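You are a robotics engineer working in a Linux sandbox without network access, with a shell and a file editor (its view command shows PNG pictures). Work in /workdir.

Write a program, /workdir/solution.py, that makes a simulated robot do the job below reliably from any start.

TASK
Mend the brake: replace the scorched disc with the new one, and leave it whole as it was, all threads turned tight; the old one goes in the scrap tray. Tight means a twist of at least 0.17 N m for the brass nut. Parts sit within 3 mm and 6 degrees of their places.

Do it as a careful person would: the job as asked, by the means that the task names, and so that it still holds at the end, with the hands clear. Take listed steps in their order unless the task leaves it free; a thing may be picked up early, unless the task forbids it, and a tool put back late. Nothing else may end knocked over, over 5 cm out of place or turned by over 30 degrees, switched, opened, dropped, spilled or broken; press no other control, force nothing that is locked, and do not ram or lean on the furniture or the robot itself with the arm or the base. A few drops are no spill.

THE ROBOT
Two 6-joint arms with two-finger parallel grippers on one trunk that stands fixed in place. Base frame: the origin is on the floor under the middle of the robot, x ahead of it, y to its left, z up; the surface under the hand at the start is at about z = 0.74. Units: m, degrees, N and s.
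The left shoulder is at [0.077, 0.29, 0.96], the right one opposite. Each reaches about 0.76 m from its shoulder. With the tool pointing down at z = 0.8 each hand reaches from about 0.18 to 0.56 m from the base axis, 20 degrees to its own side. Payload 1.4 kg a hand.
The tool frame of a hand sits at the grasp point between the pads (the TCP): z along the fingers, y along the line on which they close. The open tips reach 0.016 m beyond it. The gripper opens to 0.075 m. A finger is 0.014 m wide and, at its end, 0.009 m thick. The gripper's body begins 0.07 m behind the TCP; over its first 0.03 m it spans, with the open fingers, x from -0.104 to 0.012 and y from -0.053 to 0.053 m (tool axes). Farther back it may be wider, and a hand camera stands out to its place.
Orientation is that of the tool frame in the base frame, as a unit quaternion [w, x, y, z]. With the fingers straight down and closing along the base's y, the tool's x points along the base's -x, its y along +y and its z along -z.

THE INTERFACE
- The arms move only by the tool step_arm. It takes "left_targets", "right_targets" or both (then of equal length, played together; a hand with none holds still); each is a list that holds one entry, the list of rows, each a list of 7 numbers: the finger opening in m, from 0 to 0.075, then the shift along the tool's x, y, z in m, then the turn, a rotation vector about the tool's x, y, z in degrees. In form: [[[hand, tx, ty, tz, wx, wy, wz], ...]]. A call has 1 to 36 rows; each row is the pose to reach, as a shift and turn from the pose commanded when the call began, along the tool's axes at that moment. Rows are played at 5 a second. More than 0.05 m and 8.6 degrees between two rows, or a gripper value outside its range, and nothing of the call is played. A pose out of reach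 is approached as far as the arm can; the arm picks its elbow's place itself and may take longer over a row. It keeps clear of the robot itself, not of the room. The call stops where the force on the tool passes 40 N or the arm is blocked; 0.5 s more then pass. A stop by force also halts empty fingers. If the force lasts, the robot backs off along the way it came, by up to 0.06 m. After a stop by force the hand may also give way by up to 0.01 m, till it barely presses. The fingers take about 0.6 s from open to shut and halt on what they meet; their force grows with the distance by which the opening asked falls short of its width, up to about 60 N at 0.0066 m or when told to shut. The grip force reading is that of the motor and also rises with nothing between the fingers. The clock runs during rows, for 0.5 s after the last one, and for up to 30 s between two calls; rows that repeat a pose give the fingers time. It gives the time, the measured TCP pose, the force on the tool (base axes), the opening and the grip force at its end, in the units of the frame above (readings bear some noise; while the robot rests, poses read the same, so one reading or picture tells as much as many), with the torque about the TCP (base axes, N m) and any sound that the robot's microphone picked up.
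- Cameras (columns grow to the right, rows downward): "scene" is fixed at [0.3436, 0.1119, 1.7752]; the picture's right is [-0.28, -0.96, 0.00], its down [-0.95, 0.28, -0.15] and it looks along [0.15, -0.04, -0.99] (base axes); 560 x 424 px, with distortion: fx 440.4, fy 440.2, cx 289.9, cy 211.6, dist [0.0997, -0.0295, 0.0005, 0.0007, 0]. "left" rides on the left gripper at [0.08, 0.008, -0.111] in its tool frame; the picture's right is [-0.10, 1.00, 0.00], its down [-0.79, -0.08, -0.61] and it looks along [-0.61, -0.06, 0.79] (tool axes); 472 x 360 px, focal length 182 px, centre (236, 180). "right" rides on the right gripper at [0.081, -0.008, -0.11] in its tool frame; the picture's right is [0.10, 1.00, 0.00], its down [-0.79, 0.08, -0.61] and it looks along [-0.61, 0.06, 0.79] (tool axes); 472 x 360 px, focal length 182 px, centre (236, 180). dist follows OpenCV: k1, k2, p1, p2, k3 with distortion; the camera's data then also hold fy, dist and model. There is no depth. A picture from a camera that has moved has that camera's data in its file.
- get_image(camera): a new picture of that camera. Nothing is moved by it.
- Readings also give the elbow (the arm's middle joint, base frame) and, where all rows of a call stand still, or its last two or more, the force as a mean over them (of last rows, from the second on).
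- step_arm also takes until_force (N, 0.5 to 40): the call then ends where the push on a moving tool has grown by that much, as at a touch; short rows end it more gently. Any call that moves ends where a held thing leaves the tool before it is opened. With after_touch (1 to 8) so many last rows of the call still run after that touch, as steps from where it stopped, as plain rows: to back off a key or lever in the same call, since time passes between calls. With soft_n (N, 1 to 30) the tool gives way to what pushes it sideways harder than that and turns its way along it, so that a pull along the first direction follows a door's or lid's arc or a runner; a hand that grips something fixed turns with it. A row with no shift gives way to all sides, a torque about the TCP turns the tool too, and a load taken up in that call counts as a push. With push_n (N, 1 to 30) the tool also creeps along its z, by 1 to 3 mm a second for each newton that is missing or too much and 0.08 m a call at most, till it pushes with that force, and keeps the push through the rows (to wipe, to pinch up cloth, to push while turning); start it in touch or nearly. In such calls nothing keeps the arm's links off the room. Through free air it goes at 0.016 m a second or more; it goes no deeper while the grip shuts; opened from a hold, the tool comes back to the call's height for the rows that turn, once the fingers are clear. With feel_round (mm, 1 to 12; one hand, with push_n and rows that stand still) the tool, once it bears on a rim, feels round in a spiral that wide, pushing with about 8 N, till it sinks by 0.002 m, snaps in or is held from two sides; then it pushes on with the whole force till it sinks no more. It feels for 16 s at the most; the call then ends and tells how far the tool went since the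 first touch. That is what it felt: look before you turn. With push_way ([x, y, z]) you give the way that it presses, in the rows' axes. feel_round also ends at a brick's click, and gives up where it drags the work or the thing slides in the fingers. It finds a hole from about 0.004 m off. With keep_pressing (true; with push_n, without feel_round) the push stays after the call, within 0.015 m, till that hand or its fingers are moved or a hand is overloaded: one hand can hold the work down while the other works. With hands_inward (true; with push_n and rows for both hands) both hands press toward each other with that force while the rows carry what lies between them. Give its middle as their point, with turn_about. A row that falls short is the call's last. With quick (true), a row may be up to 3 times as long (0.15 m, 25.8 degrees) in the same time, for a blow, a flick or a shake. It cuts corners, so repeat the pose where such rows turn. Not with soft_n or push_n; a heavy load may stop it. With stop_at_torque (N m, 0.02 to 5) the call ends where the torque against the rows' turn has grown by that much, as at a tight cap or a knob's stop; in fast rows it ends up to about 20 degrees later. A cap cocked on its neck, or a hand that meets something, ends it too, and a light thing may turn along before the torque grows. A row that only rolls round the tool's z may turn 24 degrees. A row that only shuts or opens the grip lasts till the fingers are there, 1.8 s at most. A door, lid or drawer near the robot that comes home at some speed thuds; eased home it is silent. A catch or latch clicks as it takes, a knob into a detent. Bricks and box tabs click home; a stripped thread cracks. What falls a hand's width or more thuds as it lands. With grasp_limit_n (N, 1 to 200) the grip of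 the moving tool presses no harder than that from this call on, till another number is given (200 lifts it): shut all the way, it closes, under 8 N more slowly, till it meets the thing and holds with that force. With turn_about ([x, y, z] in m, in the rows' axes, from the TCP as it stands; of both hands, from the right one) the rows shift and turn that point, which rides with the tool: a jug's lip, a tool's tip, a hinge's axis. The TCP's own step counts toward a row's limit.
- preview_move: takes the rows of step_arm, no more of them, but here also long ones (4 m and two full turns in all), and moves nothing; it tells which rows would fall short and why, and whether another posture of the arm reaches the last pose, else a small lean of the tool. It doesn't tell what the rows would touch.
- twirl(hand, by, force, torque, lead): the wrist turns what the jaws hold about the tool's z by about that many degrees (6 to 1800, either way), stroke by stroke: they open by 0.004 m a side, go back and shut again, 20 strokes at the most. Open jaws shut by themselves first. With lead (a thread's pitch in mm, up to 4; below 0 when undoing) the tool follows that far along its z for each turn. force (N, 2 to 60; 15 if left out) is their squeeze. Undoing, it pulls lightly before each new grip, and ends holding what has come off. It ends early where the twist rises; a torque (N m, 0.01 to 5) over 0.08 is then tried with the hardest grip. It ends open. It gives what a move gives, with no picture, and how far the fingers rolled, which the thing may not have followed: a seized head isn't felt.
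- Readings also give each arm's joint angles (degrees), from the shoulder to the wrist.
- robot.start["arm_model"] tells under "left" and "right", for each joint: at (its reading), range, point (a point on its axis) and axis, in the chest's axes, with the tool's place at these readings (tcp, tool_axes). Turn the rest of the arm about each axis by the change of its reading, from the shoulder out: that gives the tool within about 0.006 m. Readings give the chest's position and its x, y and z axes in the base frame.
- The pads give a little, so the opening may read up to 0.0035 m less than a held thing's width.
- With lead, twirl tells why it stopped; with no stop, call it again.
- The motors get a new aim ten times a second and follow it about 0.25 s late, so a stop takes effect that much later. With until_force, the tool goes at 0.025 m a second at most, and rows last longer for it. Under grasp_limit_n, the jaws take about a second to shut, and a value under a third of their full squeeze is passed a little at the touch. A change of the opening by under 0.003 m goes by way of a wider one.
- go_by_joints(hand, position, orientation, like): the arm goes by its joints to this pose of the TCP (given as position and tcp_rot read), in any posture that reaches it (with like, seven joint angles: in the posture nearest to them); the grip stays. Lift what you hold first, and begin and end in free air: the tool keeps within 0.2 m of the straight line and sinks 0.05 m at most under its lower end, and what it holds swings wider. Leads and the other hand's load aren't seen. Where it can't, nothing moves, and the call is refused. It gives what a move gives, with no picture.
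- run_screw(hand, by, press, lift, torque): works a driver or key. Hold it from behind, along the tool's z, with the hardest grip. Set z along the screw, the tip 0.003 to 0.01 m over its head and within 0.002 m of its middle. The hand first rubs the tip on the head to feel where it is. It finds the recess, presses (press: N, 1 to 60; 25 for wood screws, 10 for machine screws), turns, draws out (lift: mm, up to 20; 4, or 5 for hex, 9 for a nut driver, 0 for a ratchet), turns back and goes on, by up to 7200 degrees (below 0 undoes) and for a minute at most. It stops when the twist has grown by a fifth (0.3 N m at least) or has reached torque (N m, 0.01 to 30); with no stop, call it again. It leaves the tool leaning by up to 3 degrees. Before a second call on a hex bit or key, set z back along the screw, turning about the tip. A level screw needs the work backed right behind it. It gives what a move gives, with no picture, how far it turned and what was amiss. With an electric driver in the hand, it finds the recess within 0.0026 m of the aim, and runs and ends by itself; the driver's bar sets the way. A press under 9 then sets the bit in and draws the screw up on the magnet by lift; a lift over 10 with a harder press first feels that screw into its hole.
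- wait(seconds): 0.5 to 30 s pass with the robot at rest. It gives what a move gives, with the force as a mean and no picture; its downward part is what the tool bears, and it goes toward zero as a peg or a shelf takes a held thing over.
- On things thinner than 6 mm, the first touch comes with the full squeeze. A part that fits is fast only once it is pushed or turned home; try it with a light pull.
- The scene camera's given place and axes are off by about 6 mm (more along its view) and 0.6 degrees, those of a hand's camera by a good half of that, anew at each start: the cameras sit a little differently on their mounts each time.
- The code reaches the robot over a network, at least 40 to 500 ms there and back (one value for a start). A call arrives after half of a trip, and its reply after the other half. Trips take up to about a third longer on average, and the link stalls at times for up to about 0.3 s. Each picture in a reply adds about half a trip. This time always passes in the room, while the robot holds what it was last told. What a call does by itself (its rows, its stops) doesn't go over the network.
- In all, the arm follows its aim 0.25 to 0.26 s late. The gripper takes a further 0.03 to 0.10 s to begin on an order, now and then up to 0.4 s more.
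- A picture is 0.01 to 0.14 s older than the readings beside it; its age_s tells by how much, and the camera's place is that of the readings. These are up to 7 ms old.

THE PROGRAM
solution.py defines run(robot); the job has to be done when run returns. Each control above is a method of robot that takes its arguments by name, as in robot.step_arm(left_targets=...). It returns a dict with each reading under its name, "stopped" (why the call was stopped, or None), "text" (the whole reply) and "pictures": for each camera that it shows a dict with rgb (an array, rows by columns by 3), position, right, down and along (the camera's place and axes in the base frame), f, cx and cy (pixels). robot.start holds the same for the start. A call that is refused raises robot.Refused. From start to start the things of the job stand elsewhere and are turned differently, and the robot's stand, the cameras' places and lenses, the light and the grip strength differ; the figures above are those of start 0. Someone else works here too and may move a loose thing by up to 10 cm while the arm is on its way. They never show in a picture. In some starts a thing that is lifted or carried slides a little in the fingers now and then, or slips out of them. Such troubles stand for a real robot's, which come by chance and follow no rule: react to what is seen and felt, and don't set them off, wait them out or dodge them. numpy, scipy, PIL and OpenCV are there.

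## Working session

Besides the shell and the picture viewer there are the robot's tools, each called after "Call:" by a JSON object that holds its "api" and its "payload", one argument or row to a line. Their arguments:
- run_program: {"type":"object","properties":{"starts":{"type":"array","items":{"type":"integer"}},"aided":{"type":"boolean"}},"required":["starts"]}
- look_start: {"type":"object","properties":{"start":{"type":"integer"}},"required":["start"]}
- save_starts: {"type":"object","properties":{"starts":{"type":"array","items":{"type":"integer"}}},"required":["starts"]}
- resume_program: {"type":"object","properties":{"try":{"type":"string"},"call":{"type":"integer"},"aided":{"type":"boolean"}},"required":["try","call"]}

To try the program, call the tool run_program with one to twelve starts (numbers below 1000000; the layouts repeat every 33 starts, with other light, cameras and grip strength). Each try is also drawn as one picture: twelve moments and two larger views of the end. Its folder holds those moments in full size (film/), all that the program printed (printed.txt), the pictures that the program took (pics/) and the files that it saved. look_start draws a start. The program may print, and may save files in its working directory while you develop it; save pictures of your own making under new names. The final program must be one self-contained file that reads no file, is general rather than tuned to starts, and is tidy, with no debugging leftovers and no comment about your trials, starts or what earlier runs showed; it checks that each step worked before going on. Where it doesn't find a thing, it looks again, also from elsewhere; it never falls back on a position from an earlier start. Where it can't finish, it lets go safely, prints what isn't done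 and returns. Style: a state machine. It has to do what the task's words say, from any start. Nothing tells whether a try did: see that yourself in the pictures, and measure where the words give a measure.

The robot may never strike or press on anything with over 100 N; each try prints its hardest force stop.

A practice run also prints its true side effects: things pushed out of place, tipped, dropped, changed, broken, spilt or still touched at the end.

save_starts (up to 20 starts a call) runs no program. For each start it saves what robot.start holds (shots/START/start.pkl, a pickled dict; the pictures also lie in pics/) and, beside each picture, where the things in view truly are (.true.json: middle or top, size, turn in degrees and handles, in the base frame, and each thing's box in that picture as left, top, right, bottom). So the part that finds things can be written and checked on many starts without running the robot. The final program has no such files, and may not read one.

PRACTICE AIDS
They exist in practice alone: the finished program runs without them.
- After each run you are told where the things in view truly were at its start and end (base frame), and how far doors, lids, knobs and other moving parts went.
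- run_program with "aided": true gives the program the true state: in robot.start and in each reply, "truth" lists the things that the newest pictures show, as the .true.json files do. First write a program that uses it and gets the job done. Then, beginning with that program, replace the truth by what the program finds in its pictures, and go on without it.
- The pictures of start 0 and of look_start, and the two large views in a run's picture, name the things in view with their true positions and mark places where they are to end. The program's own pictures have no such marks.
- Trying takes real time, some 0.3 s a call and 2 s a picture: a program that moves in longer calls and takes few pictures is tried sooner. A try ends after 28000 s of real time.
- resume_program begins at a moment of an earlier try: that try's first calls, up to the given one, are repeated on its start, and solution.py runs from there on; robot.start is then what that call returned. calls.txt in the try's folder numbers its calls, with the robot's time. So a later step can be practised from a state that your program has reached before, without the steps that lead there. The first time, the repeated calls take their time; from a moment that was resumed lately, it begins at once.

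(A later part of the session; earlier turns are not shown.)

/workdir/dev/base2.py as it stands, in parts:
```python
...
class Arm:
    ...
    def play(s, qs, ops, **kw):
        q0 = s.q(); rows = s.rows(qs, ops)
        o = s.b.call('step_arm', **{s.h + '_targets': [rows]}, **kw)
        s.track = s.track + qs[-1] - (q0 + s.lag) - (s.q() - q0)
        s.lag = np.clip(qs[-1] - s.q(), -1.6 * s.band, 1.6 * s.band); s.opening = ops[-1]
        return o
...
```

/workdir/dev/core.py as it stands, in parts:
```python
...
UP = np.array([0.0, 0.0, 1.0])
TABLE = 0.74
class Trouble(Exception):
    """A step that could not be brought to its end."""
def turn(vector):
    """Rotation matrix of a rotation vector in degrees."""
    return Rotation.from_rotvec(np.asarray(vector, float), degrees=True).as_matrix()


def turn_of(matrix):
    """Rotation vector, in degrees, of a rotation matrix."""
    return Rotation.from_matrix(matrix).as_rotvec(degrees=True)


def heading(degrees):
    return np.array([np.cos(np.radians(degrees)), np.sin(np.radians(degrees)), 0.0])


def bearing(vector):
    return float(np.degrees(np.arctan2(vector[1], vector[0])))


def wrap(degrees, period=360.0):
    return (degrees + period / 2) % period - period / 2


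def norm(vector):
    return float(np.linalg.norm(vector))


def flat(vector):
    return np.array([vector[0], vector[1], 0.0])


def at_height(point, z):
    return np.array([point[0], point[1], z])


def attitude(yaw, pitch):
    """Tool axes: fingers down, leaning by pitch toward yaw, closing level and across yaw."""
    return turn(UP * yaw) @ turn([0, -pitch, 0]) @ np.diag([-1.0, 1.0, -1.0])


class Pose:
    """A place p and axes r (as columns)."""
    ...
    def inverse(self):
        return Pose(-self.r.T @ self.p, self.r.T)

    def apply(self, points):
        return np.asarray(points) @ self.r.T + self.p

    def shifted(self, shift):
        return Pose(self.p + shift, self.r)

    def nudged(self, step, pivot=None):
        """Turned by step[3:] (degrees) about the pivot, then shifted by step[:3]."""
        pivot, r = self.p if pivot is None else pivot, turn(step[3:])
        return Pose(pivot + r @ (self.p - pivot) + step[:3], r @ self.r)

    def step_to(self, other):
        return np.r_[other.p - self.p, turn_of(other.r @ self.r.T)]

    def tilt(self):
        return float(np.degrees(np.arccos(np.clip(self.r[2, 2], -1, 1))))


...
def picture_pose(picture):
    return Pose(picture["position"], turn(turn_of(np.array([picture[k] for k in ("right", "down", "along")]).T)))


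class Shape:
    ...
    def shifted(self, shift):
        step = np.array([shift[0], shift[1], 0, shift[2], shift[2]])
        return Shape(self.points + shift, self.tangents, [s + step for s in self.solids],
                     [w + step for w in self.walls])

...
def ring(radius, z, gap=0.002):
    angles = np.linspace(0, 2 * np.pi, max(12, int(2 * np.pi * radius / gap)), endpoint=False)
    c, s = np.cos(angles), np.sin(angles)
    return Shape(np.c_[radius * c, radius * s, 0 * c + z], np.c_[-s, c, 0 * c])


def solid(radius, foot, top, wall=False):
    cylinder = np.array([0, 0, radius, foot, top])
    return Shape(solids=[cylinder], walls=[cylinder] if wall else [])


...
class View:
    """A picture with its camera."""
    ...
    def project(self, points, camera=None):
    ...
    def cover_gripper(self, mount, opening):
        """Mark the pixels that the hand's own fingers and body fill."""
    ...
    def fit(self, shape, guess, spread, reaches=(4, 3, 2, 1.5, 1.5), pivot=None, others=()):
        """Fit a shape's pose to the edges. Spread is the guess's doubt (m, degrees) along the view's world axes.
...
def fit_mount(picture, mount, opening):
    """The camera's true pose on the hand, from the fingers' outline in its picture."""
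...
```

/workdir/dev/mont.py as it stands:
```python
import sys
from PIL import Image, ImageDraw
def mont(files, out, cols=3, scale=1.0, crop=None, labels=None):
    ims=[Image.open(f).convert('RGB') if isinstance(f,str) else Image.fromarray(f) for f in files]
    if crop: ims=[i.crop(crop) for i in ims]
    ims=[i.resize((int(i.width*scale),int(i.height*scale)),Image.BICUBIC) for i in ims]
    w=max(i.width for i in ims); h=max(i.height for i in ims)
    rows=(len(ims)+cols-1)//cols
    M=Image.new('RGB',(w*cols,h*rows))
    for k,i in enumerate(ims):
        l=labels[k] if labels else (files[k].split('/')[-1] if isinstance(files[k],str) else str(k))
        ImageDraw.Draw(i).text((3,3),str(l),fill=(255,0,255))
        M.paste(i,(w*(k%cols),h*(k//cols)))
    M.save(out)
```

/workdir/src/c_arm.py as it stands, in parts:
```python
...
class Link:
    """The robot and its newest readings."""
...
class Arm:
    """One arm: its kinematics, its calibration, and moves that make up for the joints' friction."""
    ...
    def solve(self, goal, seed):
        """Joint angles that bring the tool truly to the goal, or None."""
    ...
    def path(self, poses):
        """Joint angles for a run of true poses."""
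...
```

View /workdir/pics/m.png

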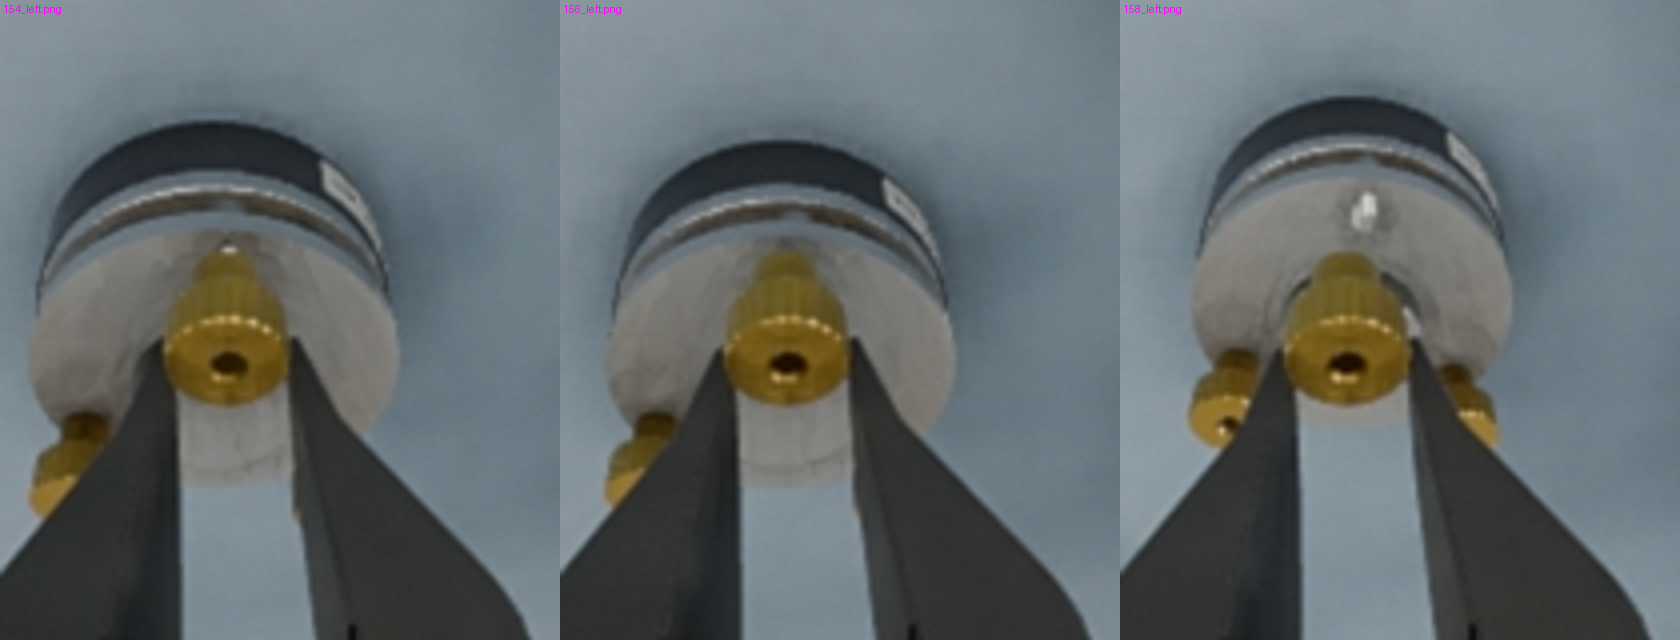

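```bash
cd /workdir && cat src/a_head.py src/b_vision.py src/c_arm.py > dev/core.py && cat > dev/t7.py <<'EOF'
import sys, pickle, json, glob; sys.path.insert(0,'dev')
from core import *
np.set_printoptions(precision=3, suppress=True, linewidth=200)
class R: start = pickle.load(open('shots/14/start.pkl','rb'))
L = Link(R); A = Arm(L,'left')
PINCH=np.array([0,0,.008])
def at(point, yaw, pitch):
    R = attitude(yaw, pitch); return Pose(point - R @ PINCH, R)
for r in (.33,.38,.43,.46,.48,.50,.52,.54,.555,.567):
    p=at_height(A.points[0]+r*heading(0),.806); row=[]
    for pitch in (8,12,16,20,24,28,32,36,40):
        q=A.solve(at(p,0,pitch),A.q); h=0
        while q is not None and q[2]>36 and h<115:
            h+=5; q=A.solve(at(p,h,pitch),q)
        row.append(h-5)
    print(r,row)
for s in range(33):
    T={}
    for f in glob.glob(f'shots/{s}/pics/*.true.json'):
        d=json.load(open(f))
        for t in (d if isinstance(d,list) else d.get('things',[])):
            if 'centre' in t or 'middle' in t: T.setdefault(t['name'],t)
    g=lambda n: np.array(T[n].get('centre',T[n].get('middle')))[:2] if n in T else np.array([np.nan]*2)
    b=g('brake body'); print(s,b,'disc',g('new disc')-b,'tray',g('scrap tray')-b,'leaf',g('brake leaflet')-b, 'R %.3f'%np.hypot(*(b+[.039,0]-[.06,.3])))
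EOF
python3 dev/t7.py
```

```text
0.33 [110, 110, 110, 110, 110, 105, 100, 100, 95]
0.38 [110, 110, 110, 110, 110, 105, 105, 100, 100]
0.43 [110, 110, 110, 110, 110, 105, 105, 100, 100]
0.46 [110, 110, 110, 110, 110, 105, 105, 100, 100]
0.48 [110, 110, 110, 110, 110, 105, 105, 100, 95]
0.5 [110, 110, 110, 110, 100, 95, 95, 90, 90]
0.52 [-5, 65, 80, 80, 80, 80, 80, 80, 80]
0.54 [-5, -5, 25, 55, 65, 70, 70, 70, 75]
0.555 [-5, -5, -5, 30, 50, 60, 60, 65, 65]
0.567 [-5, -5, -5, -5, 35, 50, 55, 60, 60]
0 [0.505 0.11 ] disc [-0.111 -0.136] tray [ 0.004 -0.26 ] leaf [nan nan] R 0.520
1 [0.505 0.06 ] disc [-0.033 -0.122] tray [-0.027 -0.282] leaf [nan nan] R 0.540
2 [0.505 0.06 ] disc [ 0.046 -0.103] tray [-0.022 -0.225] leaf [nan nan] R 0.540
3 [0.505 0.06 ] disc [-0.11   0.061] tray [-0.04  -0.138] leaf [nan nan] R 0.540
4 [0.505 0.06 ] disc [-0.03   0.127] tray [ 0.011 -0.179] leaf [nan nan] R 0.540
5 [0.455 0.21 ] disc [-0.053 -0.106] tray [-0.035 -0.248] leaf [nan nan] R 0.443
6 [0.505 0.11 ] disc [ 0.113 -0.193] tray [-0.061 -0.16 ] leaf [nan nan] R 0.520
7 [0.505 0.11 ] disc [-0.074 -0.137] tray [ 0.023 -0.272] leaf [nan nan] R 0.520
8 [0.505 0.06 ] disc [-0.028 -0.169] tray [ 0.065 -0.302] leaf [nan nan] R 0.540
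9 [0.505 0.21 ] disc [-0.1  0. ] tray [-0.073 -0.264] leaf [nan nan] R 0.492
10 [0.455 0.16 ] disc [-0.107 -0.143] tray [-0.058 -0.29 ] leaf [nan nan] R 0.456
11 [0.505 0.11 ] disc [-0.098 -0.138] tray [ 0.051 -0.198] leaf [nan nan] R 0.520
12 [0.405 0.16 ] disc [ 0.06  -0.117] tray [ 0.107 -0.261] leaf [ 0.302 -0.021] R 0.409
13 [0.555 0.16 ] disc [-0.109  0.007] tray [-0.057 -0.186] leaf [nan nan] R 0.552
14 [0.405 0.16 ] disc [ 0.018 -0.099] tray [-0.004 -0.268] leaf [nan nan] R 0.409
15 [0.405 0.16 ] disc [-0.122 -0.034] tray [-0.034 -0.213] leaf [nan nan] R 0.409
16 [0.555 0.16 ] disc [ 0.085 -0.104] tray [-0.014 -0.312] leaf [nan nan] R 0.552
17 [0.505 0.11 ] disc [ 0.07  -0.166] tray [ 0.132 -0.296] leaf [nan nan] R 0.520
18 [0.555 0.16 ] disc [ 0.031 -0.128] tray [-0.054 -0.28 ] leaf [nan nan] R 0.552
19 [0.505 0.16 ] disc [-0.093 -0.266] tray [ 0.033 -0.228] leaf [nan nan] R 0.504
20 [0.505 0.11 ] disc [-0.049 -0.15 ] tray [-0.01  -0.296] leaf [nan nan] R 0.520
21 [0.455 0.21 ] disc [ 0.067 -0.167] tray [ 0.024 -0.319] leaf [nan nan] R 0.443
22 [0.405 0.16 ] disc [-0.097 -0.116] tray [ 0.058 -0.24 ] leaf [0.28  0.118] R 0.409
23 [0.555 0.11 ] disc [-0.08  -0.127] tray [ 0.027 -0.313] leaf [nan nan] R 0.567
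24 [0.505 0.11 ] disc [ 0.188 -0.054] tray [ 0.115 -0.177] leaf [nan nan] R 0.520
25 [0.505 0.21 ] disc [ 0.033 -0.123] tray [-0.041 -0.26 ] leaf [nan nan] R 0.492
26 [0.455 0.16 ] disc [ 0.171 -0.035] tray [ 0.046 -0.155] leaf [nan nan] R 0.456
27 [0.455 0.16 ] disc [-0.147 -0.112] tray [-0.053 -0.323] leaf [nan nan] R 0.456
28 [0.505 0.11 ] disc [-0.049 -0.186] tray [ 0.092 -0.279] leaf [nan nan] R 0.520
29 [0.555 0.21 ] disc [ 0.006 -0.154] tray [ 0.046 -0.274] leaf [nan nan] R 0.542
30 [0.505 0.11 ] disc [-0.001 -0.144] tray [ 0.111 -0.288] leaf [nan nan] R 0.520
31 [0.505 0.11 ] disc [-0.071 -0.322] tray [ 0.037 -0.164] leaf [nan nan] R 0.520
32 [0.505 0.11 ] disc [ 0.072 -0.176] tray [-0.059 -0.294] leaf [nan nan] R 0.520
```

```bash
cd /workdir && python3 -c "
import sys,glob; sys.path.insert(0,'dev')
from mont import mont
f=[glob.glob(f'shots/{s}/pics/*left.png')[0] for s in range(33)]
mont(f[:30],'pics/m.png',6,0.68,None,list(range(30)))"; ls shots/3/pics
```

```text
000_left.json
000_left.png
000_left.true.json
000_right.json
000_right.png
000_right.true.json
000_scene.json
000_scene.png
000_scene.true.json
```

View /workdir/pics/m.png

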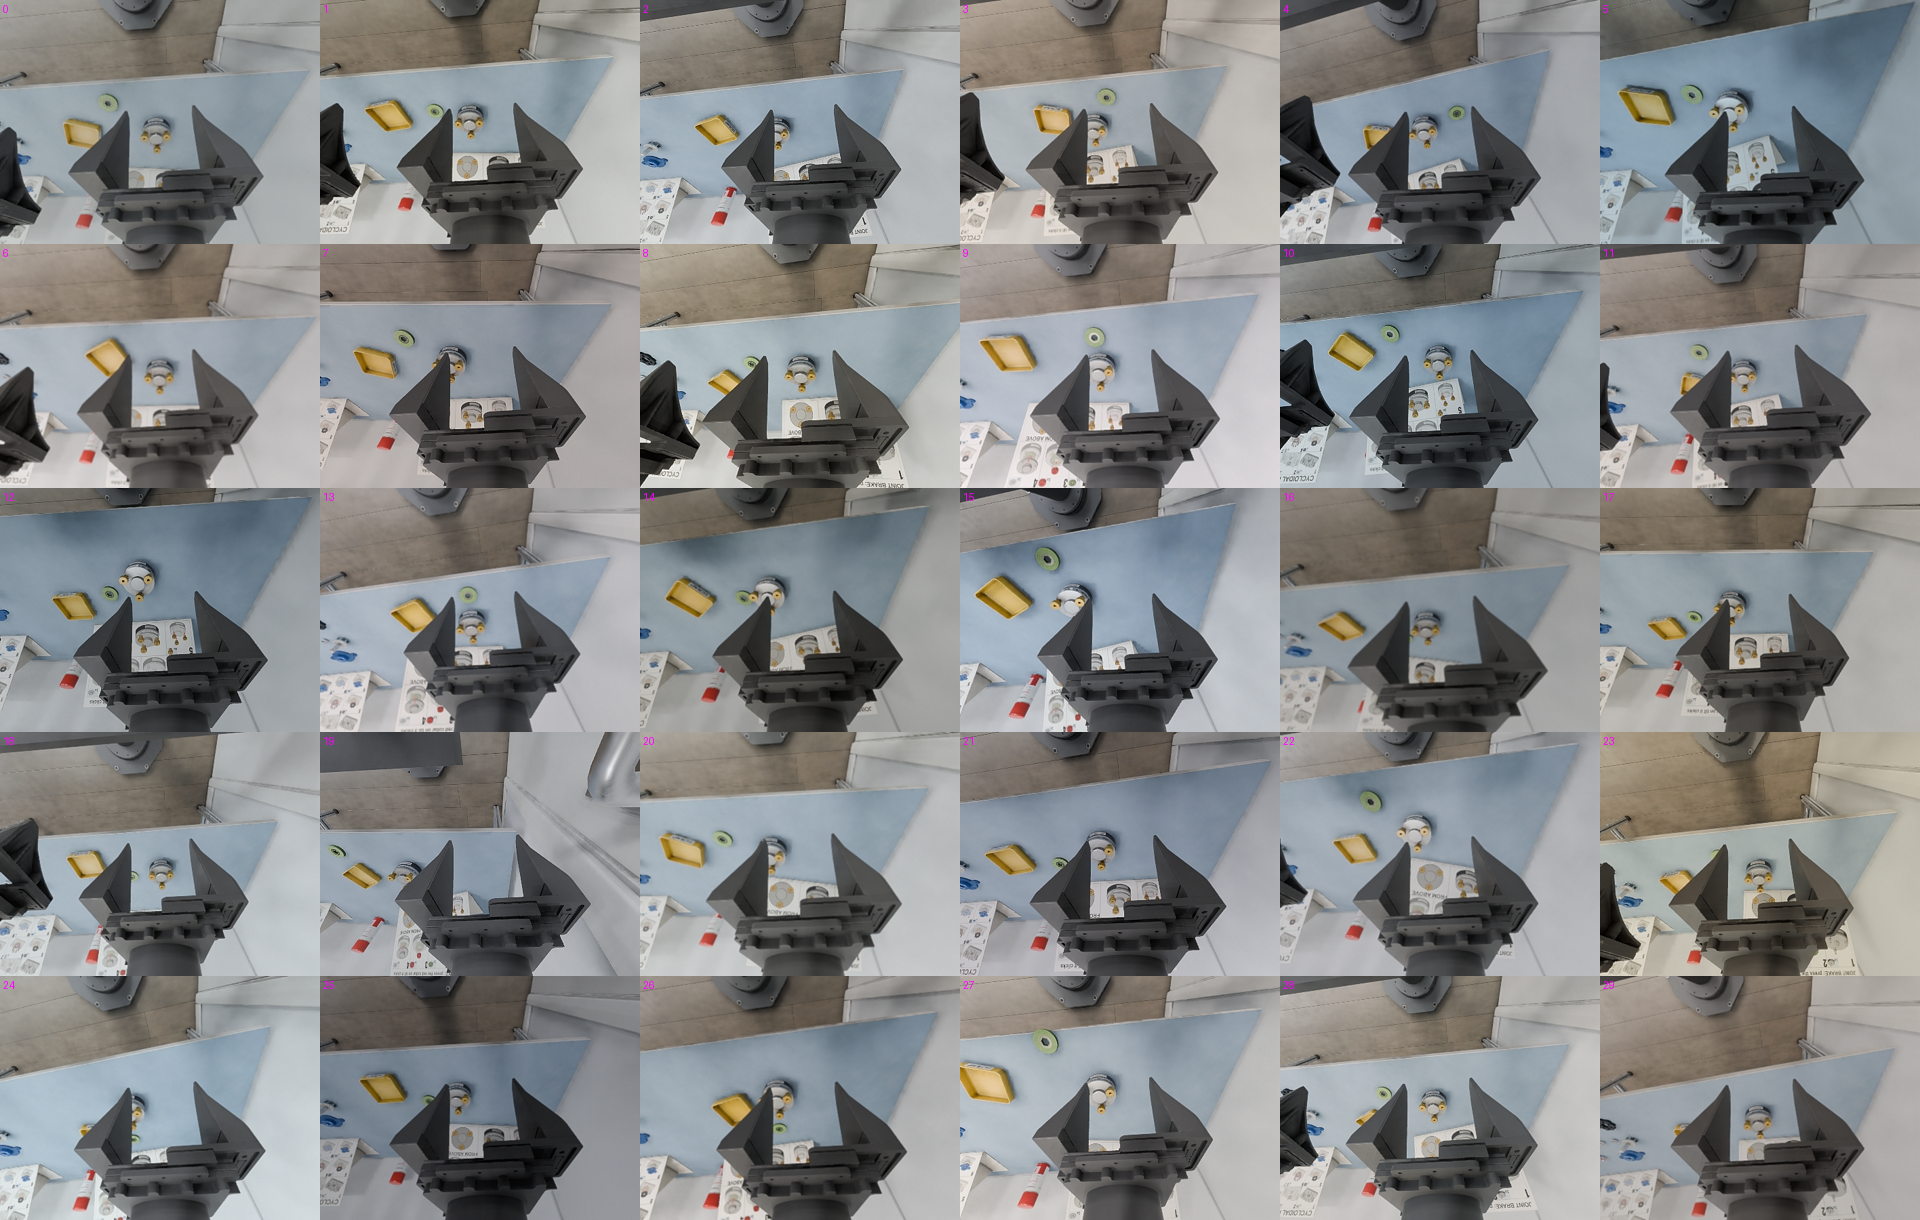

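```bash
cd /workdir && cat > src/c_arm.py <<'EOF'


# ---------------------------------------------------------------- the arms

class Link:
    """The robot and its newest readings."""

    def __init__(self, robot):
        self.robot, self.readings, self.text = robot, robot.start, ""

    def call(self, name, **arguments):
        reply = getattr(self.robot, name)(**arguments)
        if "left_position" in reply:
            self.readings, self.text = reply, reply["text"].lower()
        return reply


class Arm:
    """One arm: its kinematics, its calibration, and moves that make up for the joints' friction."""

    JOINTS = [0, 1, 3, 4, 5, 6]
    FRICTION = np.array([0.3, 1.12, 0.85, 0.72, 0.57, 0.53])
    STIFFNESS = np.array([80.0, 80.0, 80.0, 10.0, 10.0, 10.0])
    SLOWNESS = np.array([0, 0, 0, 0.9, 0.9, 0.9])
    PLAY = np.array([0.15, 0.0, 0.0, 0.0, 0.0, 0.0])

    def __init__(self, link, side):
        start, model = link.robot.start, link.robot.start["arm_model"][side]
        chest = Pose(start["chest position"], np.array(start["chest axes"]).T)
        self.link, self.side = link, side
        self.zero = np.array(model["at"])[self.JOINTS]
        self.limits = np.array(model["range"])[self.JOINTS]
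        self.points = chest.apply(np.array(model["point"])[self.JOINTS])
        self.axes = np.array(model["axis"])[self.JOINTS] @ chest.r.T
        self.axes /= np.linalg.norm(self.axes, axis=1)[:, None]
        self.home = chest @ Pose(model["tcp"], turn(turn_of(np.array(model["tool_axes"]).T)))
        self.offsets, self.base, self.local = np.zeros(6), np.zeros(3), np.zeros(3)
        self.play, self.slack = self.PLAY.copy(), np.zeros(6)
        self.opening = 0.075
        self.q = self.read()
        self.command, self.doubt = self.q.copy(), np.full(6, 0.2 ** 2)
        picture = start["pictures"][side]
        mount = self.chain(self.q).inverse() @ picture_pose(picture)
        self.mount = fit_mount(picture, mount, self.width())[0]
        self.views = []

    def chain(self, q, jacobian=False):
        """The tool's pose at joint angles q, as the motors would read it."""
        r, t, axes, points = np.eye(3), np.zeros(3), [], []
        for axis, point, step in zip(self.axes, self.points, turn(self.axes * (q - self.zero)[:, None])):
            axes.append(r @ axis)
            points.append(r @ point + t)
            t, r = t + r @ (point - step @ point), r @ step
        pose = Pose(t, r) @ self.home
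        if not jacobian:
            return pose
        return pose, np.vstack([np.radians(np.cross(axes, pose.p - points)).T, np.transpose(axes)])

    def reading(self, name):
        return np.array(self.link.readings[f"{self.side}_{name}"])

    def width(self):
        return float(self.reading("opening"))

    def read(self):
        """Joint angles, sharpened by the finer reading of the tool's place."""
        q = self.reading("joint angles")[self.JOINTS]
        pose, jacobian = self.chain(q, True)
        j, miss = jacobian[:3], self.reading("position") - pose.p
        return q + j.T @ np.linalg.solve(j @ j.T + np.eye(3) * 2.5e-5, miss)

    def tool(self):
        """Where the tool truly is."""
        return self.chain(self.q + self.offsets - self.slack * self.play).shifted(self.base + self.local)

    def azimuth(self, point):
        return bearing(point - self.points[0] - self.base)

    def radius(self, point):
        return norm(flat(point - self.points[0] - self.base))

    def look(self):
        picture = self.link.call("get_image", camera=self.side)["pictures"][self.side]
        view = View(picture, self.tool() @ self.mount)
        view.cover_gripper(self.mount, self.width())
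        return view

    def solve(self, goal, seed):
        """Joint angles that bring the tool truly to the goal, or None."""
        q, goal = seed + self.offsets, goal.shifted(-self.base - self.local)
        scale = np.array([1, 1, 1, 0.003, 0.003, 0.003])
        for _ in range(40):
            pose, jacobian = self.chain(q, True)
            miss, jacobian = pose.step_to(goal) * scale, jacobian * scale[:, None]
            if norm(miss) < 2e-5:
                q = q - self.offsets
                inside = np.all(q > self.limits[:, 0] + 1) and np.all(q < self.limits[:, 1] - 1)
                return q if inside else None
            step = np.linalg.solve(jacobian.T @ jacobian + 1e-9 * np.eye(6), jacobian.T @ miss)
            q += step / max(1.0, np.abs(step).max() / 15)
            q[2] = max(q[2], 20.0)
        return None

    def reaches(self, goal, elbow=40.0):
        """Whether the goal can be had with a bent elbow and room to spare in every joint."""
        q = self.solve(goal, np.array([-self.azimuth(goal.p), 40.0, 70.0, 50.0, 90.0, 0.0]))
        return q is not None and q[2] > elbow and bool(np.all(np.abs(q - self.limits.mean(1))
                                                              < np.ptp(self.limits, axis=1) / 2 - 6))

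    def path(self, poses):
        """Joint angles for a run of true poses."""
        q, run = self.q, []
        for pose in poses:
            q = self.solve(pose, q)
            if q is None:
                raise Trouble(f"the {self.side} arm does not reach {np.round(pose.p, 3)}")
            run.append(q)
        return run

    def lead(self, run, force=None):
        """Commands for a run of joint angles: each joint is led by its friction, its play and the force wanted."""
        link, slack, commands = self.q - self.slack * self.play, self.slack.copy(), []
        lag = np.clip(self.command - self.q, -self.FRICTION, self.FRICTION)
        for goal in run:
            way = np.where(np.abs(goal - link) > 0.04, np.sign(goal - link), 0.0)
            link = np.where(way != 0, goal, link)
            slack = np.where(way != 0, way, slack)
            lag = np.where(way != 0, way * self.FRICTION, lag)
            commands.append(link + slack * self.play + lag + self.strain(goal, force))
        return list(commands + np.diff(np.array(run + run[-1:]), axis=0) * self.SLOWNESS)

    def strain(self, q, force):
        """How far the joints' aims must lie beyond q for the tool to push with that force."""
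        if force is None:
            return 0.0
        return np.degrees(np.degrees(self.chain(q, True)[1][:3]).T @ force / self.STIFFNESS)

    def send(self, commands, opening, free=True, **options):
        """Play joint commands as rows; returns why the arm was stopped, or None."""
        limit, steps = np.array([0.047, 8.2]) * (2.5 if options.get("quick") else 1), []
        for before, command in zip([self.command] + commands, commands):
            step = self.chain(before).step_to(self.chain(command))
            parts = int(np.ceil(max(norm(step[:3]) / limit[0], norm(step[3:]) / limit[1], 1e-6)))
            steps += [before + (command - before) * k / parts for k in range(1, parts + 1)]
        self.opening, stopped = opening, None
        while steps and not stopped:
            part, steps = steps[:36], steps[36:]
            origin = self.chain(self.command).inverse()
            rows = [[float(v) for v in (opening, *row.p, *turn_of(row.r))]
                    for row in (origin @ self.chain(command) for command in part)]
            stopped = self.link.call("step_arm", **{self.side + "_targets": [rows]}, **options)["stopped"]
            self.track(part, free and not steps, stopped)
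        return stopped

    def track(self, commands, free, stopped):
        """Keep account of the joints' aims and of the side on which their play lies."""
        expected, travel = self.q, np.zeros(6)
        for command in commands:
            step = np.clip(expected, command - self.FRICTION, command + self.FRICTION) - expected
            self.slack = np.clip(self.slack + step / np.maximum(self.play, 0.05), -1, 1)
            travel = np.where(step * travel < 0, 0, travel) + step
            expected = expected + step
        self.q, self.command, self.doubt = self.read(), commands[-1], self.doubt + 0.06 ** 2
        if stopped:
            self.command, self.doubt = self.q.copy(), self.doubt + 0.7 ** 2
        elif free:
            gain = (np.abs(travel) > 0.8) * self.doubt / (self.doubt + 0.25 ** 2)
            self.doubt = self.doubt * (1 - gain)
            lag = self.command + gain * (self.q - expected) - self.q
            self.command = self.q + np.clip(lag, -1.7 * self.FRICTION, 1.7 * self.FRICTION)

    def line(self, goal, pace=0.025, start=None):
        """Poses on the straight way to the goal."""
        start = self.tool() if start is None else start
        step = start.step_to(goal)
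        count = int(np.ceil(max(norm(step[:3]) / pace, norm(step[3:]) / 7.0, 1e-6)))
        return [start.nudged(step * k / count) for k in range(1, count + 1)]

    def follow(self, poses, opening=None, settle=3, force=None, **options):
        commands = self.lead(self.path(poses), force)
        return self.send(commands + commands[-1:] * settle, self.opening if opening is None else opening, **options)

    def move(self, *goals, pace=0.025, **options):
        """Go through the goals on straight lines."""
        poses = [self.tool()]
        for goal in goals:
            poses += self.line(goal, pace, poses[-1])
        return self.follow(poses[1:], **options)

    def trim(self, goal, tolerance, tries=3):
        """Correct small errors in free air; heights count half."""
        for _ in range(tries):
            if norm((self.tool().p - goal.p) * [1, 1, 0.5]) < tolerance:
                break
            self.move(goal, settle=2)

    def grip(self, opening, force=None):
        """Open or shut the fingers where they are; returns their width."""
        self.send([self.command], opening, free=False, **({} if force is None else {"grasp_limit_n": force}))
        return self.width()

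    def learn(self, seen, anchored=True):
        """Add a measured camera pose to the calibration. Unless anchored, only its height and tilt count."""
        weight = np.ones(6) if anchored else np.array([0, 0, 1.0, 1, 1, 0])
        tool = seen @ self.mount.inverse()
        self.views.append((self.q.copy(), self.slack.copy(), tool, weight))
        self.views = self.views[:8] + self.views[8:][-8:]
        spread = np.r_[6, 1.5, 1.5, 5, 4, 5, 0.05, 0.05, 0.03, 0.08]
        noise = np.r_[0.0008, 0.0008, 0.0008, 0.25, 0.25, 0.25]
        x, prior = np.r_[self.offsets, self.base, self.play[0]], np.r_[np.zeros(9), self.PLAY[0]]
        for _ in range(3):
            rows, misses = [np.diag(1 / spread)], [(prior - x) / spread]
            for q, slack, pose, weight in self.views:
                model, jacobian = self.chain(q + x[:6] - slack * np.r_[x[9], self.PLAY[1:]], True)
                miss = model.shifted(x[6:9]).step_to(pose) / noise
                trust = weight / np.sqrt(1 + (miss / 3) ** 2)
                rows.append(np.c_[jacobian, np.eye(6)[:, :3], -slack[0] * jacobian[:, 0]] * (trust / noise)[:, None])
                misses.append(miss * trust)
            x = x + np.linalg.lstsq(np.vstack(rows), np.concatenate(misses), rcond=None)[0]
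        self.offsets, self.base, self.play[0] = x[:6], x[6:9], np.clip(x[9], 0.05, 0.3)
        self.local = np.zeros(3)
        self.local = UP * (tool.p[2] - self.tool().p[2])
EOF
cat > src/d_parts.py <<'EOF'


# ---------------------------------------------------------------- the parts (heights from each one's underside)

STUD_CIRCLE, STUD_TOP, PLATE_SEAT, NUT_SEAT, BOSS_TOP = 0.039, 0.053, 0.039, 0.045, 0.057
THREAD_TURNS, THREAD_PITCH = 6, 0.001
FINGERTIP = np.array([0.0, 0.0, 0.016])

NUT = solid(0.012, 0.014, 0.026, True) + solid(0.007, 0, 0.014) + ring(0.012, 0.026) + ring(0.0033, 0.026)
BODY = solid(0.048, 0, 0.024, True) + solid(0.047, 0.024, 0.03) + ring(0.048, 0, 0.004)
PLATE = (solid(0.047, 0, 0.006) + solid(0.02, 0.006, 0.018) + ring(0.047, 0.006, 0.003) + ring(0.047, 0, 0.004)
         + ring(0.02, 0.018, 0.003))


def stud(index, z=0.0):
    """A point on a stud's axis, in the brake's frame."""
    return STUD_CIRCLE * heading(120 * index) + UP * z


def upright(point, yaw=0.0):
    return Pose(point, turn(UP * yaw))


def pinch(point, yaw, pitch):
    """The tool pose that has the fingers on both sides of the point, their lowest corners level with it."""
    axes = attitude(yaw, pitch)
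    return Pose(point + UP * 0.007 * abs(np.sin(np.radians(pitch))) - axes @ FINGERTIP, axes)


def arc(start, end, first, last, pitch, step=7.2):
    """Tool poses that turn about an upright axis from one yaw to another."""
    count = max(1, int(np.ceil(abs(last - first) / step)))
    return [pinch(start + (end - start) * k / count, first + (last - first) * k / count, pitch)
            for k in range(1, count + 1)]
EOF
cat > dev/log.py <<'EOF'


import pickle, time
np.set_printoptions(precision=4, suppress=True, linewidth=200)
LOG = []
_out = open('dev.txt', 'w')
BASE = [0]
def say(*a):
    print(BASE[0] + len(LOG) - 1, *a, file=_out, flush=True)
_call = Link.call
def short(t):
    return {'brass nut': 'N', 'brake body': 'B', 'end plate': 'P', 'new disc': 'D', 'scorched disc': 'O', 'scrap tray': 'T'}.get(t['name'], t['name']) + ' %d %d %d y%d' % (*np.round(np.array(t['centre']) * 1000), t.get('yaw') or 0) + (' t%d' % t['tilt'] if t.get('tilt') else '')
TRUTH = {}
def _logged(self, name, **kw):
    if not LOG: LOG.append(('start', {}, self.robot.start))
    t = time.time(); o = _call(self, name, **kw); LOG.append((name, kw, o)); o['real'] = time.time() - t
    extra = [l for l in o['text'].split('\n') if not l.startswith(('left_', 'right_', 'chest', 'clock', 'left joints', 'right joints', 'taken'))]
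    if extra: say('   >>', name, ' | '.join(extra)[:600])
    if name == 'get_image' and 'truth' in o:
        TRUTH['now'] = o
        s = [short(t) for t in o['truth'] if 'centre' in t and not any(w in t['name'] for w in ('cycloid', 'flange', 'leaflet', 'ring', 'bolt', 'cam', 'spray', 'housing', 'bearing'))]
        say('   truth', ' | '.join(x for x in s if x not in TRUTH.get('old', ())))
        TRUTH['old'] = s
    return o
Link.call = _logged
def save(): pickle.dump(LOG, open('log.pkl', 'wb'))
def thing(o, name): return [t for t in o['truth'] if t['name'] == name and 'centre' in t]
def mm(step): return np.round(step * [1000, 1000, 1000, 1, 1, 1], 1)
def show(tag, A, goal=None):
    o = A.link.readings; h = A.side; T = A.tool()
    say(tag, 't', o['clock'], 'p', np.round(T.p * 1000, 1), '' if goal is None else mm(goal.step_to(T)), 'F', o[h + '_wrist_force'], 'M', o[h + '_moment'], 'op', o[h + '_opening'], o[h + '_finger_force'], 'lag', np.round(A.command - A.q, 1))
def checkpoint(job, tag):
    link = job.link; robot = link.robot; link.robot = None
    n = BASE[0] + len(LOG) - 1
    pickle.dump(job, open('ck_%d.pkl' % n, 'wb')); link.robot = robot; say('CHECKPOINT', tag)
EOF
cat > dev/e8.py <<'EOF'


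class Job:
    def __init__(self, robot):
        self.link = Link(robot); self.arm = Arm(self.link, 'left')
        self.nuts = {0: 0.0, 1: 0.0, 2: 0.0}; self.plate_on = True

    def brake_shape(self):
        s = BODY + PLATE.shifted(UP * PLATE_SEAT) if self.plate_on else BODY
        for k, rise in self.nuts.items(): s = s + NUT.shifted(stud(k, NUT_SEAT + rise))
        return s

    def see_brake(self, anchored=False, first=False, others=()):
        A = self.arm; v = A.look(); piv = A.tool().p; g = B = self.brake
        if first:
            m = cv2.GaussianBlur(((v.lab[..., 2] > 15) & (v.lab[..., 1] > -8)).astype(np.float32), (0, 0), 5)
            N = np.array([.039 * heading(120 * k) + UP * .066 for k in range(3)]); sp = np.array([.004, .004, .004, 2.5, 2.5, 3])
            X = np.random.default_rng(0).normal(size=(2000, 6)) * sp; sc = []
            for x in X:
                uv = v.project(B.nudged(x, piv).apply(N)).round().astype(int); sc.append(m[uv[:, 1].clip(0, 359), uv[:, 0].clip(0, 471)].sum() - .01 * ((x / sp) ** 2).sum())
            g = B.nudged(X[np.argsort(sc)[-20:]].mean(0), piv)
        p, q = v.fit(self.brake_shape(), g, [.005] * 3 + [2] * 3, (7, 6, 5, 4, 3, 3, 2, 2, 1.5, 1.5), piv, others)
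        before = A.tool(); rel = p.inverse() @ before
        if not anchored:
            B = upright(np.zeros(3), bearing(p.r[:, 0])); B = B.shifted(at_height(before.p - B.apply(rel.p), TABLE))
        A.learn(B @ rel @ A.mount, anchored)
        if not anchored: self.brake = B.shifted(flat(A.tool().p - before.p))
        say('look q %.2f' % q, 'surprise', mm(before.step_to(B @ rel)), 'B', np.round(self.brake.p[:2] * 1000, 1), '%.1f' % bearing(self.brake.r[:, 0]), 'off', np.round(A.offsets, 1), 'local %.1f' % (A.local[2] * 1000), 'play %.2f' % A.play[0])
        v.pose = A.tool() @ A.mount
        return v

    def sweep(self, point):
        A = self.arm; az = A.azimuth(point); best = None
        for pitch in (12, 16, 20, 24, 28, 32):
            ends = []
            for way in (-1, 1):
                half = 0
                while half < 100 and A.reaches(pinch(point, az + way * (half + 5), pitch)): half += 5
                ends.append(az + way * half)
            score = ends[1] - ends[0] - 3 * pitch
            if ends[1] > ends[0] and (best is None or score > best[0]): best = score, pitch, *ends
        return best[1:]

    def nut_point(self, k):
        return self.brake.apply(stud(k, max(BOSS_TOP + .0025, NUT_SEAT + self.nuts[k] + .0125)))

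    def setup(self):
        A = self.arm; c = np.array(thing(self.link.robot.start, 'brake body')[0]['centre']); self.brake = upright(at_height(c, TABLE)); az = A.azimuth(c)
        for i, (r, z, yaw, pitch) in enumerate([(-.03, .86, 0, 14), (-.01, .84, -60, 18), (-.01, .84, 60, 18), (0, .835, 0, 28)]):
            p = at_height(c + r * heading(az), z)
            while not A.reaches(pinch(p, az + yaw, pitch), 45): p = p - .01 * heading(az)
            G = pinch(p, az + yaw, pitch); A.move(G); show('view', A, G); self.see_brake(True, i == 0)

    def unscrew(self, k, step):
        A = self.arm; pitch, lo, hi = self.sweep(self.nut_point(k)); say('sweep', pitch, lo, hi); Q = {'quick': True} if step > 8 else {}
        G = pinch(self.nut_point(k) + UP * .022, lo, pitch); A.move(G, opening=.045); show('above', A, G); self.see_brake()
        G = pinch(self.nut_point(k), lo, pitch); A.move(G, pace=.008); turned = 0
        while turned < 3000:
            t0 = time.time(); show('at', A, G); self.see_brake()
            p = self.nut_point(k); G = pinch(p, lo, pitch); A.trim(G, .002); show('trim', A, G)
            A.grip(0., 40 if turned == 0 else 25); show('grip', A, G)
            first = turned == 0; end = lo + 40 if first else hi
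            turned += end - lo; self.nuts[k] = min(turned / 360, 6) * THREAD_PITCH
            A.follow(arc(p, p + UP * (end - lo) / 360e3, lo, end, pitch, 5 if first else step), settle=1, free=False, force=-UP * 10 if first else None, **({} if first else Q)); show('turned %d' % turned, A, pinch(p, end, pitch))
            if first: A.move(pinch(p, end, pitch), free=False, settle=1)
            if turned > 2100:
                z0 = A.tool().p[2]; A.move(pinch(p + UP * .007, end, pitch), free=False); show('pull', A, pinch(p, end, pitch))
                if A.tool().p[2] > p[2] + (pinch(p, end, pitch).p[2] - p[2]) + .005: break
                A.move(pinch(p, end, pitch), free=False, settle=1)
            A.grip(.045)
            A.follow(arc(p, self.nut_point(k), end, lo, pitch, step), **Q); G = pinch(self.nut_point(k), lo, pitch); say('real %.0f' % (time.time() - t0))
        del self.nuts[k]
        A.move(pinch(p + UP * .03, end, pitch)); self.see_brake()
        return pitch, p[2] - (TABLE + NUT_SEAT + .006)

    def park(self, spot, pitch, depth, opening):
        A = self.arm; yaw = A.azimuth(spot); T = A.tool()
        G = pinch(at_height(spot, TABLE + depth + .02), yaw, pitch)
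        A.move(Pose(at_height(G.p, T.p[2]), G.r), G); show('over', A, G); A.look()
        G = pinch(at_height(spot, TABLE + depth), yaw, pitch); A.move(G.shifted(-UP * .003), pace=.005, free=False); show('down', A, G); A.look()
        A.grip(opening); A.move(G.shifted(UP * .075)); A.look()

def run(robot):
    try: main(robot)
    finally: save()
def main(robot):
    J = Job(robot); A = J.arm; J.setup(); c = J.brake.p.copy()
    step = 7.2 if abs(c[0] - .505) < .01 else 14
    for i, k in enumerate((2, 1, 0)):
        pitch, depth = J.unscrew(k, step); checkpoint(J, 'holding nut')
        J.park(c + [-.09, .11 + .055 * i, 0], pitch, depth, .045); checkpoint(J, 'parked')
    az = A.azimuth(c); pitch = next(p for p in range(12, 40, 4) if A.reaches(pinch(J.brake.apply(UP * .09), 0, p), 45)); yaw = 0
    G = pinch(J.brake.apply(UP * .075), yaw, pitch); A.move(G, opening=.056); J.see_brake()
    G = pinch(J.brake.apply(UP * .047), yaw, pitch); A.move(G, pace=.008); A.trim(G, .0012); show('boss', A, G); J.see_brake()
    A.grip(0., 50); show('grip', A, G); A.look()
    A.move(G.shifted(UP * .012), pace=.003, free=False); show('lift', A, G); A.look(); A.doubt += .5
    A.move(G.shifted(UP * .045), pace=.006); show('lift', A, G); A.look(); J.plate_on = False; checkpoint(J, 'holding plate')
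    J.park(c + [.02, .16, 0], pitch, .008, .056)
    for yaw, pitch, z, r in ((0, 14, .83, 0), (-60, 20, .80, 0), (60, 20, .80, 0), (0, 40, .80, .01), (0, 0, .85, .02), (0, 25, .805, .03)):
        p = at_height(c + r * heading(az), z)
        while not A.reaches(pinch(p, az + yaw, pitch), 40): p = p - .01 * heading(az)
        A.move(pinch(p, az + yaw, pitch), opening=.075); A.look()
    checkpoint(J, 'open')
EOF
cat > dev/build.sh <<'EOF'
#!/bin/sh
cd /workdir; cat src/a_head.py src/b_vision.py src/c_arm.py src/d_parts.py > dev/core.py; cat dev/core.py "$@" > solution.py; python3 -m py_compile solution.py; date
EOF
chmod +x dev/build.sh; dev/build.sh dev/log.py dev/e8.py
```

```text
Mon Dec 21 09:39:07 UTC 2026
```

```bash
cd /workdir && python3 - <<'EOF'
s=open('dev/log.py').read()
a=s.index('def checkpoint')
s=s[:a]+'''class _Out(pickle.Pickler):
    def persistent_id(self, o):
        if isinstance(o, Link): return 'Link()'
        if isinstance(o, type) and globals().get(o.__name__) is o and o.__module__ == Link.__module__: return o.__name__
def checkpoint(job, tag):
    n = BASE[0] + len(LOG) - 1
    with open('ck_%d.pkl' % n, 'wb') as f: _Out(f).dump((job, job.link.readings, job.link.robot.start if not BASE[0] else LOG[0][2]))
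    say('CHECKPOINT', tag)
def restore(robot, run, n):
    link = Link(robot)
    class In(pickle.Unpickler):
        def persistent_load(self, pid): return link if pid == 'Link()' else globals()[pid]
    job, link.readings, start = In(open('/workdir/runs/%s/ck_%d.pkl' % (run, n), 'rb')).load()
    BASE[0] = n; LOG.append(('start', {}, start))
    return job
'''
open('dev/log.py','w').write(s)
EOF
cat > dev/mock.py <<'EOF'
import sys, os, pickle, importlib.util, numpy as np
spec = importlib.util.spec_from_file_location('sol', '/workdir/solution.py'); os.makedirs('/tmp/mock', exist_ok=True); os.chdir('/tmp/mock')
S = importlib.util.module_from_spec(spec); spec.loader.exec_module(S)
import json
n = int(sys.argv[1]); start = pickle.load(open(f'/workdir/shots/{n}/start.pkl', 'rb'))
truth = {}
for c in ('left', 'right', 'scene'):
    d = json.load(open(f'/workdir/shots/{n}/pics/000_{c}.true.json'))
    for t in (d if isinstance(d, list) else d['things']): truth[(t['name'], str(t.get('centre')))] = t
start['truth'] = list(truth.values())
S.View.fit = lambda self, shape, guess, *a, **k: (guess, .6)
class Robot:
    class Refused(Exception): pass
    def __init__(s):
        s.start = start; s.o = dict(start); s.arms = {h: S.Arm(S.Link(s), h) for h in ('left', 'right')}; s.C = {h: a.chain(a.q) for h, a in s.arms.items()}
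    def step_arm(s, **kw):
        o = dict(s.o); o['text'] = ''; o['stopped'] = None
        for h, a in s.arms.items():
            if h + '_targets' not in kw: continue
            rows = np.array(kw[h + '_targets'][0]); assert len(rows) <= 36; C = s.C[h]; last = C; k = 3 if kw.get('quick') else 1
            for r in rows:
                P = C @ S.Pose(r[1:4], S.turn(r[4:])); d = last.step_to(P); assert S.norm(d[:3]) < .05 * k and S.norm(d[3:]) < 8.6 * k and 0 <= r[0] <= .075; last = P
                qc = a.solve(P, a.command); assert qc is not None, P.p
                a.command = qc; a.q = np.clip(a.q, qc - a.FRICTION, qc + a.FRICTION)
            s.C[h] = last; q = np.zeros(7); q[a.JOINTS] = a.q
            o[h + '_joint angles'] = list(q); o[h + '_position'] = list(a.chain(a.q).p); o[h + '_opening'] = max(rows[-1][0], .0226); o['clock'] = round(o['clock'] + .7 + .2 * len(rows), 1)
        s.o = o; return o
    def get_image(s, camera): return {'text': '', 'pictures': start['pictures'], 'truth': start['truth']}
S.run(Robot())
EOF
dev/build.sh dev/log.py dev/e8.py; for s in 23 14 7; do python3 dev/mock.py $s; grep -E "sweep|CHECK" /tmp/mock/dev.txt; tail -2 /tmp/mock/dev.txt | cut -c1-200; done
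```

```text
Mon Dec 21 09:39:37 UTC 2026
8 sweep 20 -90.27922073746407 39.72077926253593
98 CHECKPOINT holding nut
105 CHECKPOINT parked
105 sweep 12 -118.33745091979046 81.66254908020954
170 CHECKPOINT holding nut
177 CHECKPOINT parked
177 sweep 32 -69.70607805593868 30.29392194406132
292 CHECKPOINT holding nut
299 CHECKPOINT parked
309 CHECKPOINT holding plate
328 CHECKPOINT open
328    truth 
328 CHECKPOINT open
8 sweep 12 -128.43713567676122 71.56286432323878
73 CHECKPOINT holding nut
80 CHECKPOINT parked
80 sweep 12 -118.28384261491446 81.71615738508554
145 CHECKPOINT holding nut
152 CHECKPOINT parked
152 sweep 12 -120.23279212970684 79.76720787029316
217 CHECKPOINT holding nut
224 CHECKPOINT parked
234 CHECKPOINT holding plate
253 CHECKPOINT open
253    truth 
253 CHECKPOINT open
8 sweep 12 -127.73911955571675 72.26088044428325
73 CHECKPOINT holding nut
80 CHECKPOINT parked
80 sweep 12 -120.14136164508777 79.85863835491223
145 CHECKPOINT holding nut
152 CHECKPOINT parked
152 sweep 16 -96.41861525956425 53.58138474043575
232 CHECKPOINT holding nut
239 CHECKPOINT parked
249 CHECKPOINT holding plate
268 CHECKPOINT open
268    truth 
268 CHECKPOINT open
```

```bash
cd /workdir && cat > dev/e9.py <<'EOF'
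NUT2 = solid(0.012, 0.014, 0.026, True) + solid(0.007, 0, 0.014, True) + ring(0.012, 0.026) + ring(0.0033, 0.026) + ring(.007, 0, .0015) + ring(.012, .014)
_main8 = main
def main(robot):
    c = thing(robot.start, 'brake body')[0]['centre']
    if abs(c[0] - .455) > .01: return _main8(robot)
    variant = c[1] > .19
    J = Job(robot); A = J.arm; J.setup(); k = 2
    pitch, depth = J.unscrew(k, 14); checkpoint(J, 'holding nut')
    _, lo, hi = J.sweep(J.nut_point(k))
    held = A.tool().inverse() @ upright(A.tool().apply(FINGERTIP) - UP * (depth + .0015))
    def measure(spread):
        nonlocal held
        v = J.see_brake(others=[(NUT2, A.tool() @ held)])
        p, q = v.fit(NUT2, A.tool() @ held, spread, (6, 4, 3, 2, 1.5, 1.5), A.tool().apply(FINGERTIP)); held = A.tool().inverse() @ p
        say('nut q %.2f' % q, 'mouth-stud', np.round((p.p - J.brake.apply(stud(k, STUD_TOP))) * 1000, 1), 'tilt %.1f' % p.tilt(), 'held', np.round(held.p * 1000, 1))
    measure([.004, .004, .0015, 1.5, 1.5, .01])
    def pose(off, z, yaw):
        R = attitude(yaw, pitch); return Pose(J.brake.apply(stud(k, z)) + off - R @ held.p, R)
    def spin(off, z, a, b, force=None, **kw):
        n = int(np.ceil(abs(b - a) / 7)); return A.follow([pose(off, z, a + (b - a) * i / n) for i in range(1, n + 1)], settle=1, free=False, force=force, **kw)
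    y0 = hi - 80
    offs = [(0, 0), (2, 0), (0, 2), (-3.5, 0), (0, -3.5)] if variant else [(-1.5, -1), (2, 2), (4, 0), (0, 5)]
    for off in offs + [None]:
        last = off is None; off = np.r_[off or (0, 0), 0] / 1000; say('=== offset', off * 1000)
        if last: y0 = hi
        A.move(pose(off, STUD_TOP + .02, y0)); G = pose(off, STUD_TOP + .003, y0); A.move(G, pace=.005); measure([.001, .001, .0005, .5, .5, .01])
        G = pose(off, STUD_TOP + .003, y0); A.trim(G, .0008); show('hover', A, G); measure([.001, .001, .0005, .5, .5, .01])
        G = pose(off, STUD_TOP - .002, y0); A.move(G, pace=.002, free=False, force=-UP * 3); show('down', A, G); measure([.001, .001, .0005, .5, .5, .01])
        spin(off, STUD_TOP - .002, y0, lo, -UP * 3); show('cw', A, pose(off, STUD_TOP - .002, lo)); measure([.001, .001, .0005, .5, .5, .01])
        G = pose(0 * off, STUD_TOP + .005, lo); A.move(G, free=False); show('pull', A, G); A.look()
        if last: break
        if A.tool().p[2] < G.p[2] - .003:
            spin(0 * off, STUD_TOP - .002, lo, hi); show('ccw', A)
            A.move(pose(0 * off, STUD_TOP + .008, hi), free=False); show('lift', A); A.look()
    A.move(pose(off, STUD_TOP - .002, lo), free=False); checkpoint(J, 'started')
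    turned = hi - lo; J.nuts[k] = .006 - turned / 360e3
    for i in range(16):
        p = J.nut_point(k); A.grip(.045); A.follow(arc(p, p, lo, hi, pitch, 14), quick=True); J.see_brake()
        p = J.nut_point(k); G = pinch(p, hi, pitch); A.trim(G, .002); A.grip(0., 30); show('grip', A, G); end = 1500 < turned
        r = A.follow(arc(p, p - UP * .0005, hi, lo, pitch, 7 if end else 14), settle=1, free=False, **({'stop_at_torque': .1, 'force': -UP * 8} if end else {'quick': True}))
        yaw = hi + wrap(bearing(A.tool().r[:, 1]) - 90 - hi + 100) - 100; turned += hi - yaw; J.nuts[k] = max(0, .006 - turned / 360e3); show('turned %d yaw %.1f' % (turned, yaw), A)
        if r: break
    A.look(); checkpoint(J, 'seated')
    for i in range(1, 16):
        A.follow([pinch(p, yaw - 1.5 * i, pitch)], settle=3, free=False, force=-UP * 12); show('tighten %.1f' % (1.5 * i), A, pinch(p, yaw, pitch)); A.look()
        if abs(A.reading('moment')[2]) > (.45 if variant else .9): break
    A.follow([pinch(p, wrap(bearing(A.tool().r[:, 1]) - 90), pitch)], free=False); A.grip(.045); A.move(A.tool().shifted(UP * .05)); A.look()
EOF
dev/build.sh dev/log.py dev/e8.py dev/e9.py; python3 dev/mock.py 5; tail -3 /tmp/mock/dev.txt | cut -c1-200; grep turned /tmp/mock/dev.txt | tail -3 | cut -c1-100
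```

```text
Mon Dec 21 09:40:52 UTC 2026
73    truth 
73 look q 0.60 surprise [ 0.  0.  0.  0. -0. -0.] B [455. 210.] 0.0 off [ 1.2  0.3  0.3  3.   1.  -1.4] local 0.0 play 0.15
73 CHECKPOINT holding nut
60 turned 1840 t 116.9 p [434.9 172.8 819.7] [-0.1 -0.2  0.6  0.   0.  -0. ] F [-0.4, 0.3, -0.6] M [
65 turned 2040 t 127.3 p [434.9 172.8 820.3] [-0.1 -0.2  0.6  0.   0.  -0. ] F [-0.4, 0.3, -0.6] M [
70 turned 2240 t 137.7 p [434.9 172.8 820.8] [-0.1 -0.2  0.6  0.   0.  -0. ] F [-0.4, 0.3, -0.6] M [Traceback (most recent call last):
  File "/workdir/dev/mock.py", line 29, in <module>
    S.run(Robot())
    ~~~~~^^^^^^^^^
  File "/workdir/solution.py", line 659, in run
    try: main(robot)
         ~~~~^^^^^^^
  File "/workdir/solution.py", line 687, in main
    _, lo, hi = J.sweep(J.nut_point(k))
                        ~~~~~~~~~~~^^^
  File "/workdir/solution.py", line 620, in nut_point
    return self.brake.apply(stud(k, max(BOSS_TOP + .0025, NUT_SEAT + self.nuts[k] + .0125)))
                                                                     ~~~~~~~~~^^^
KeyError: 2
```

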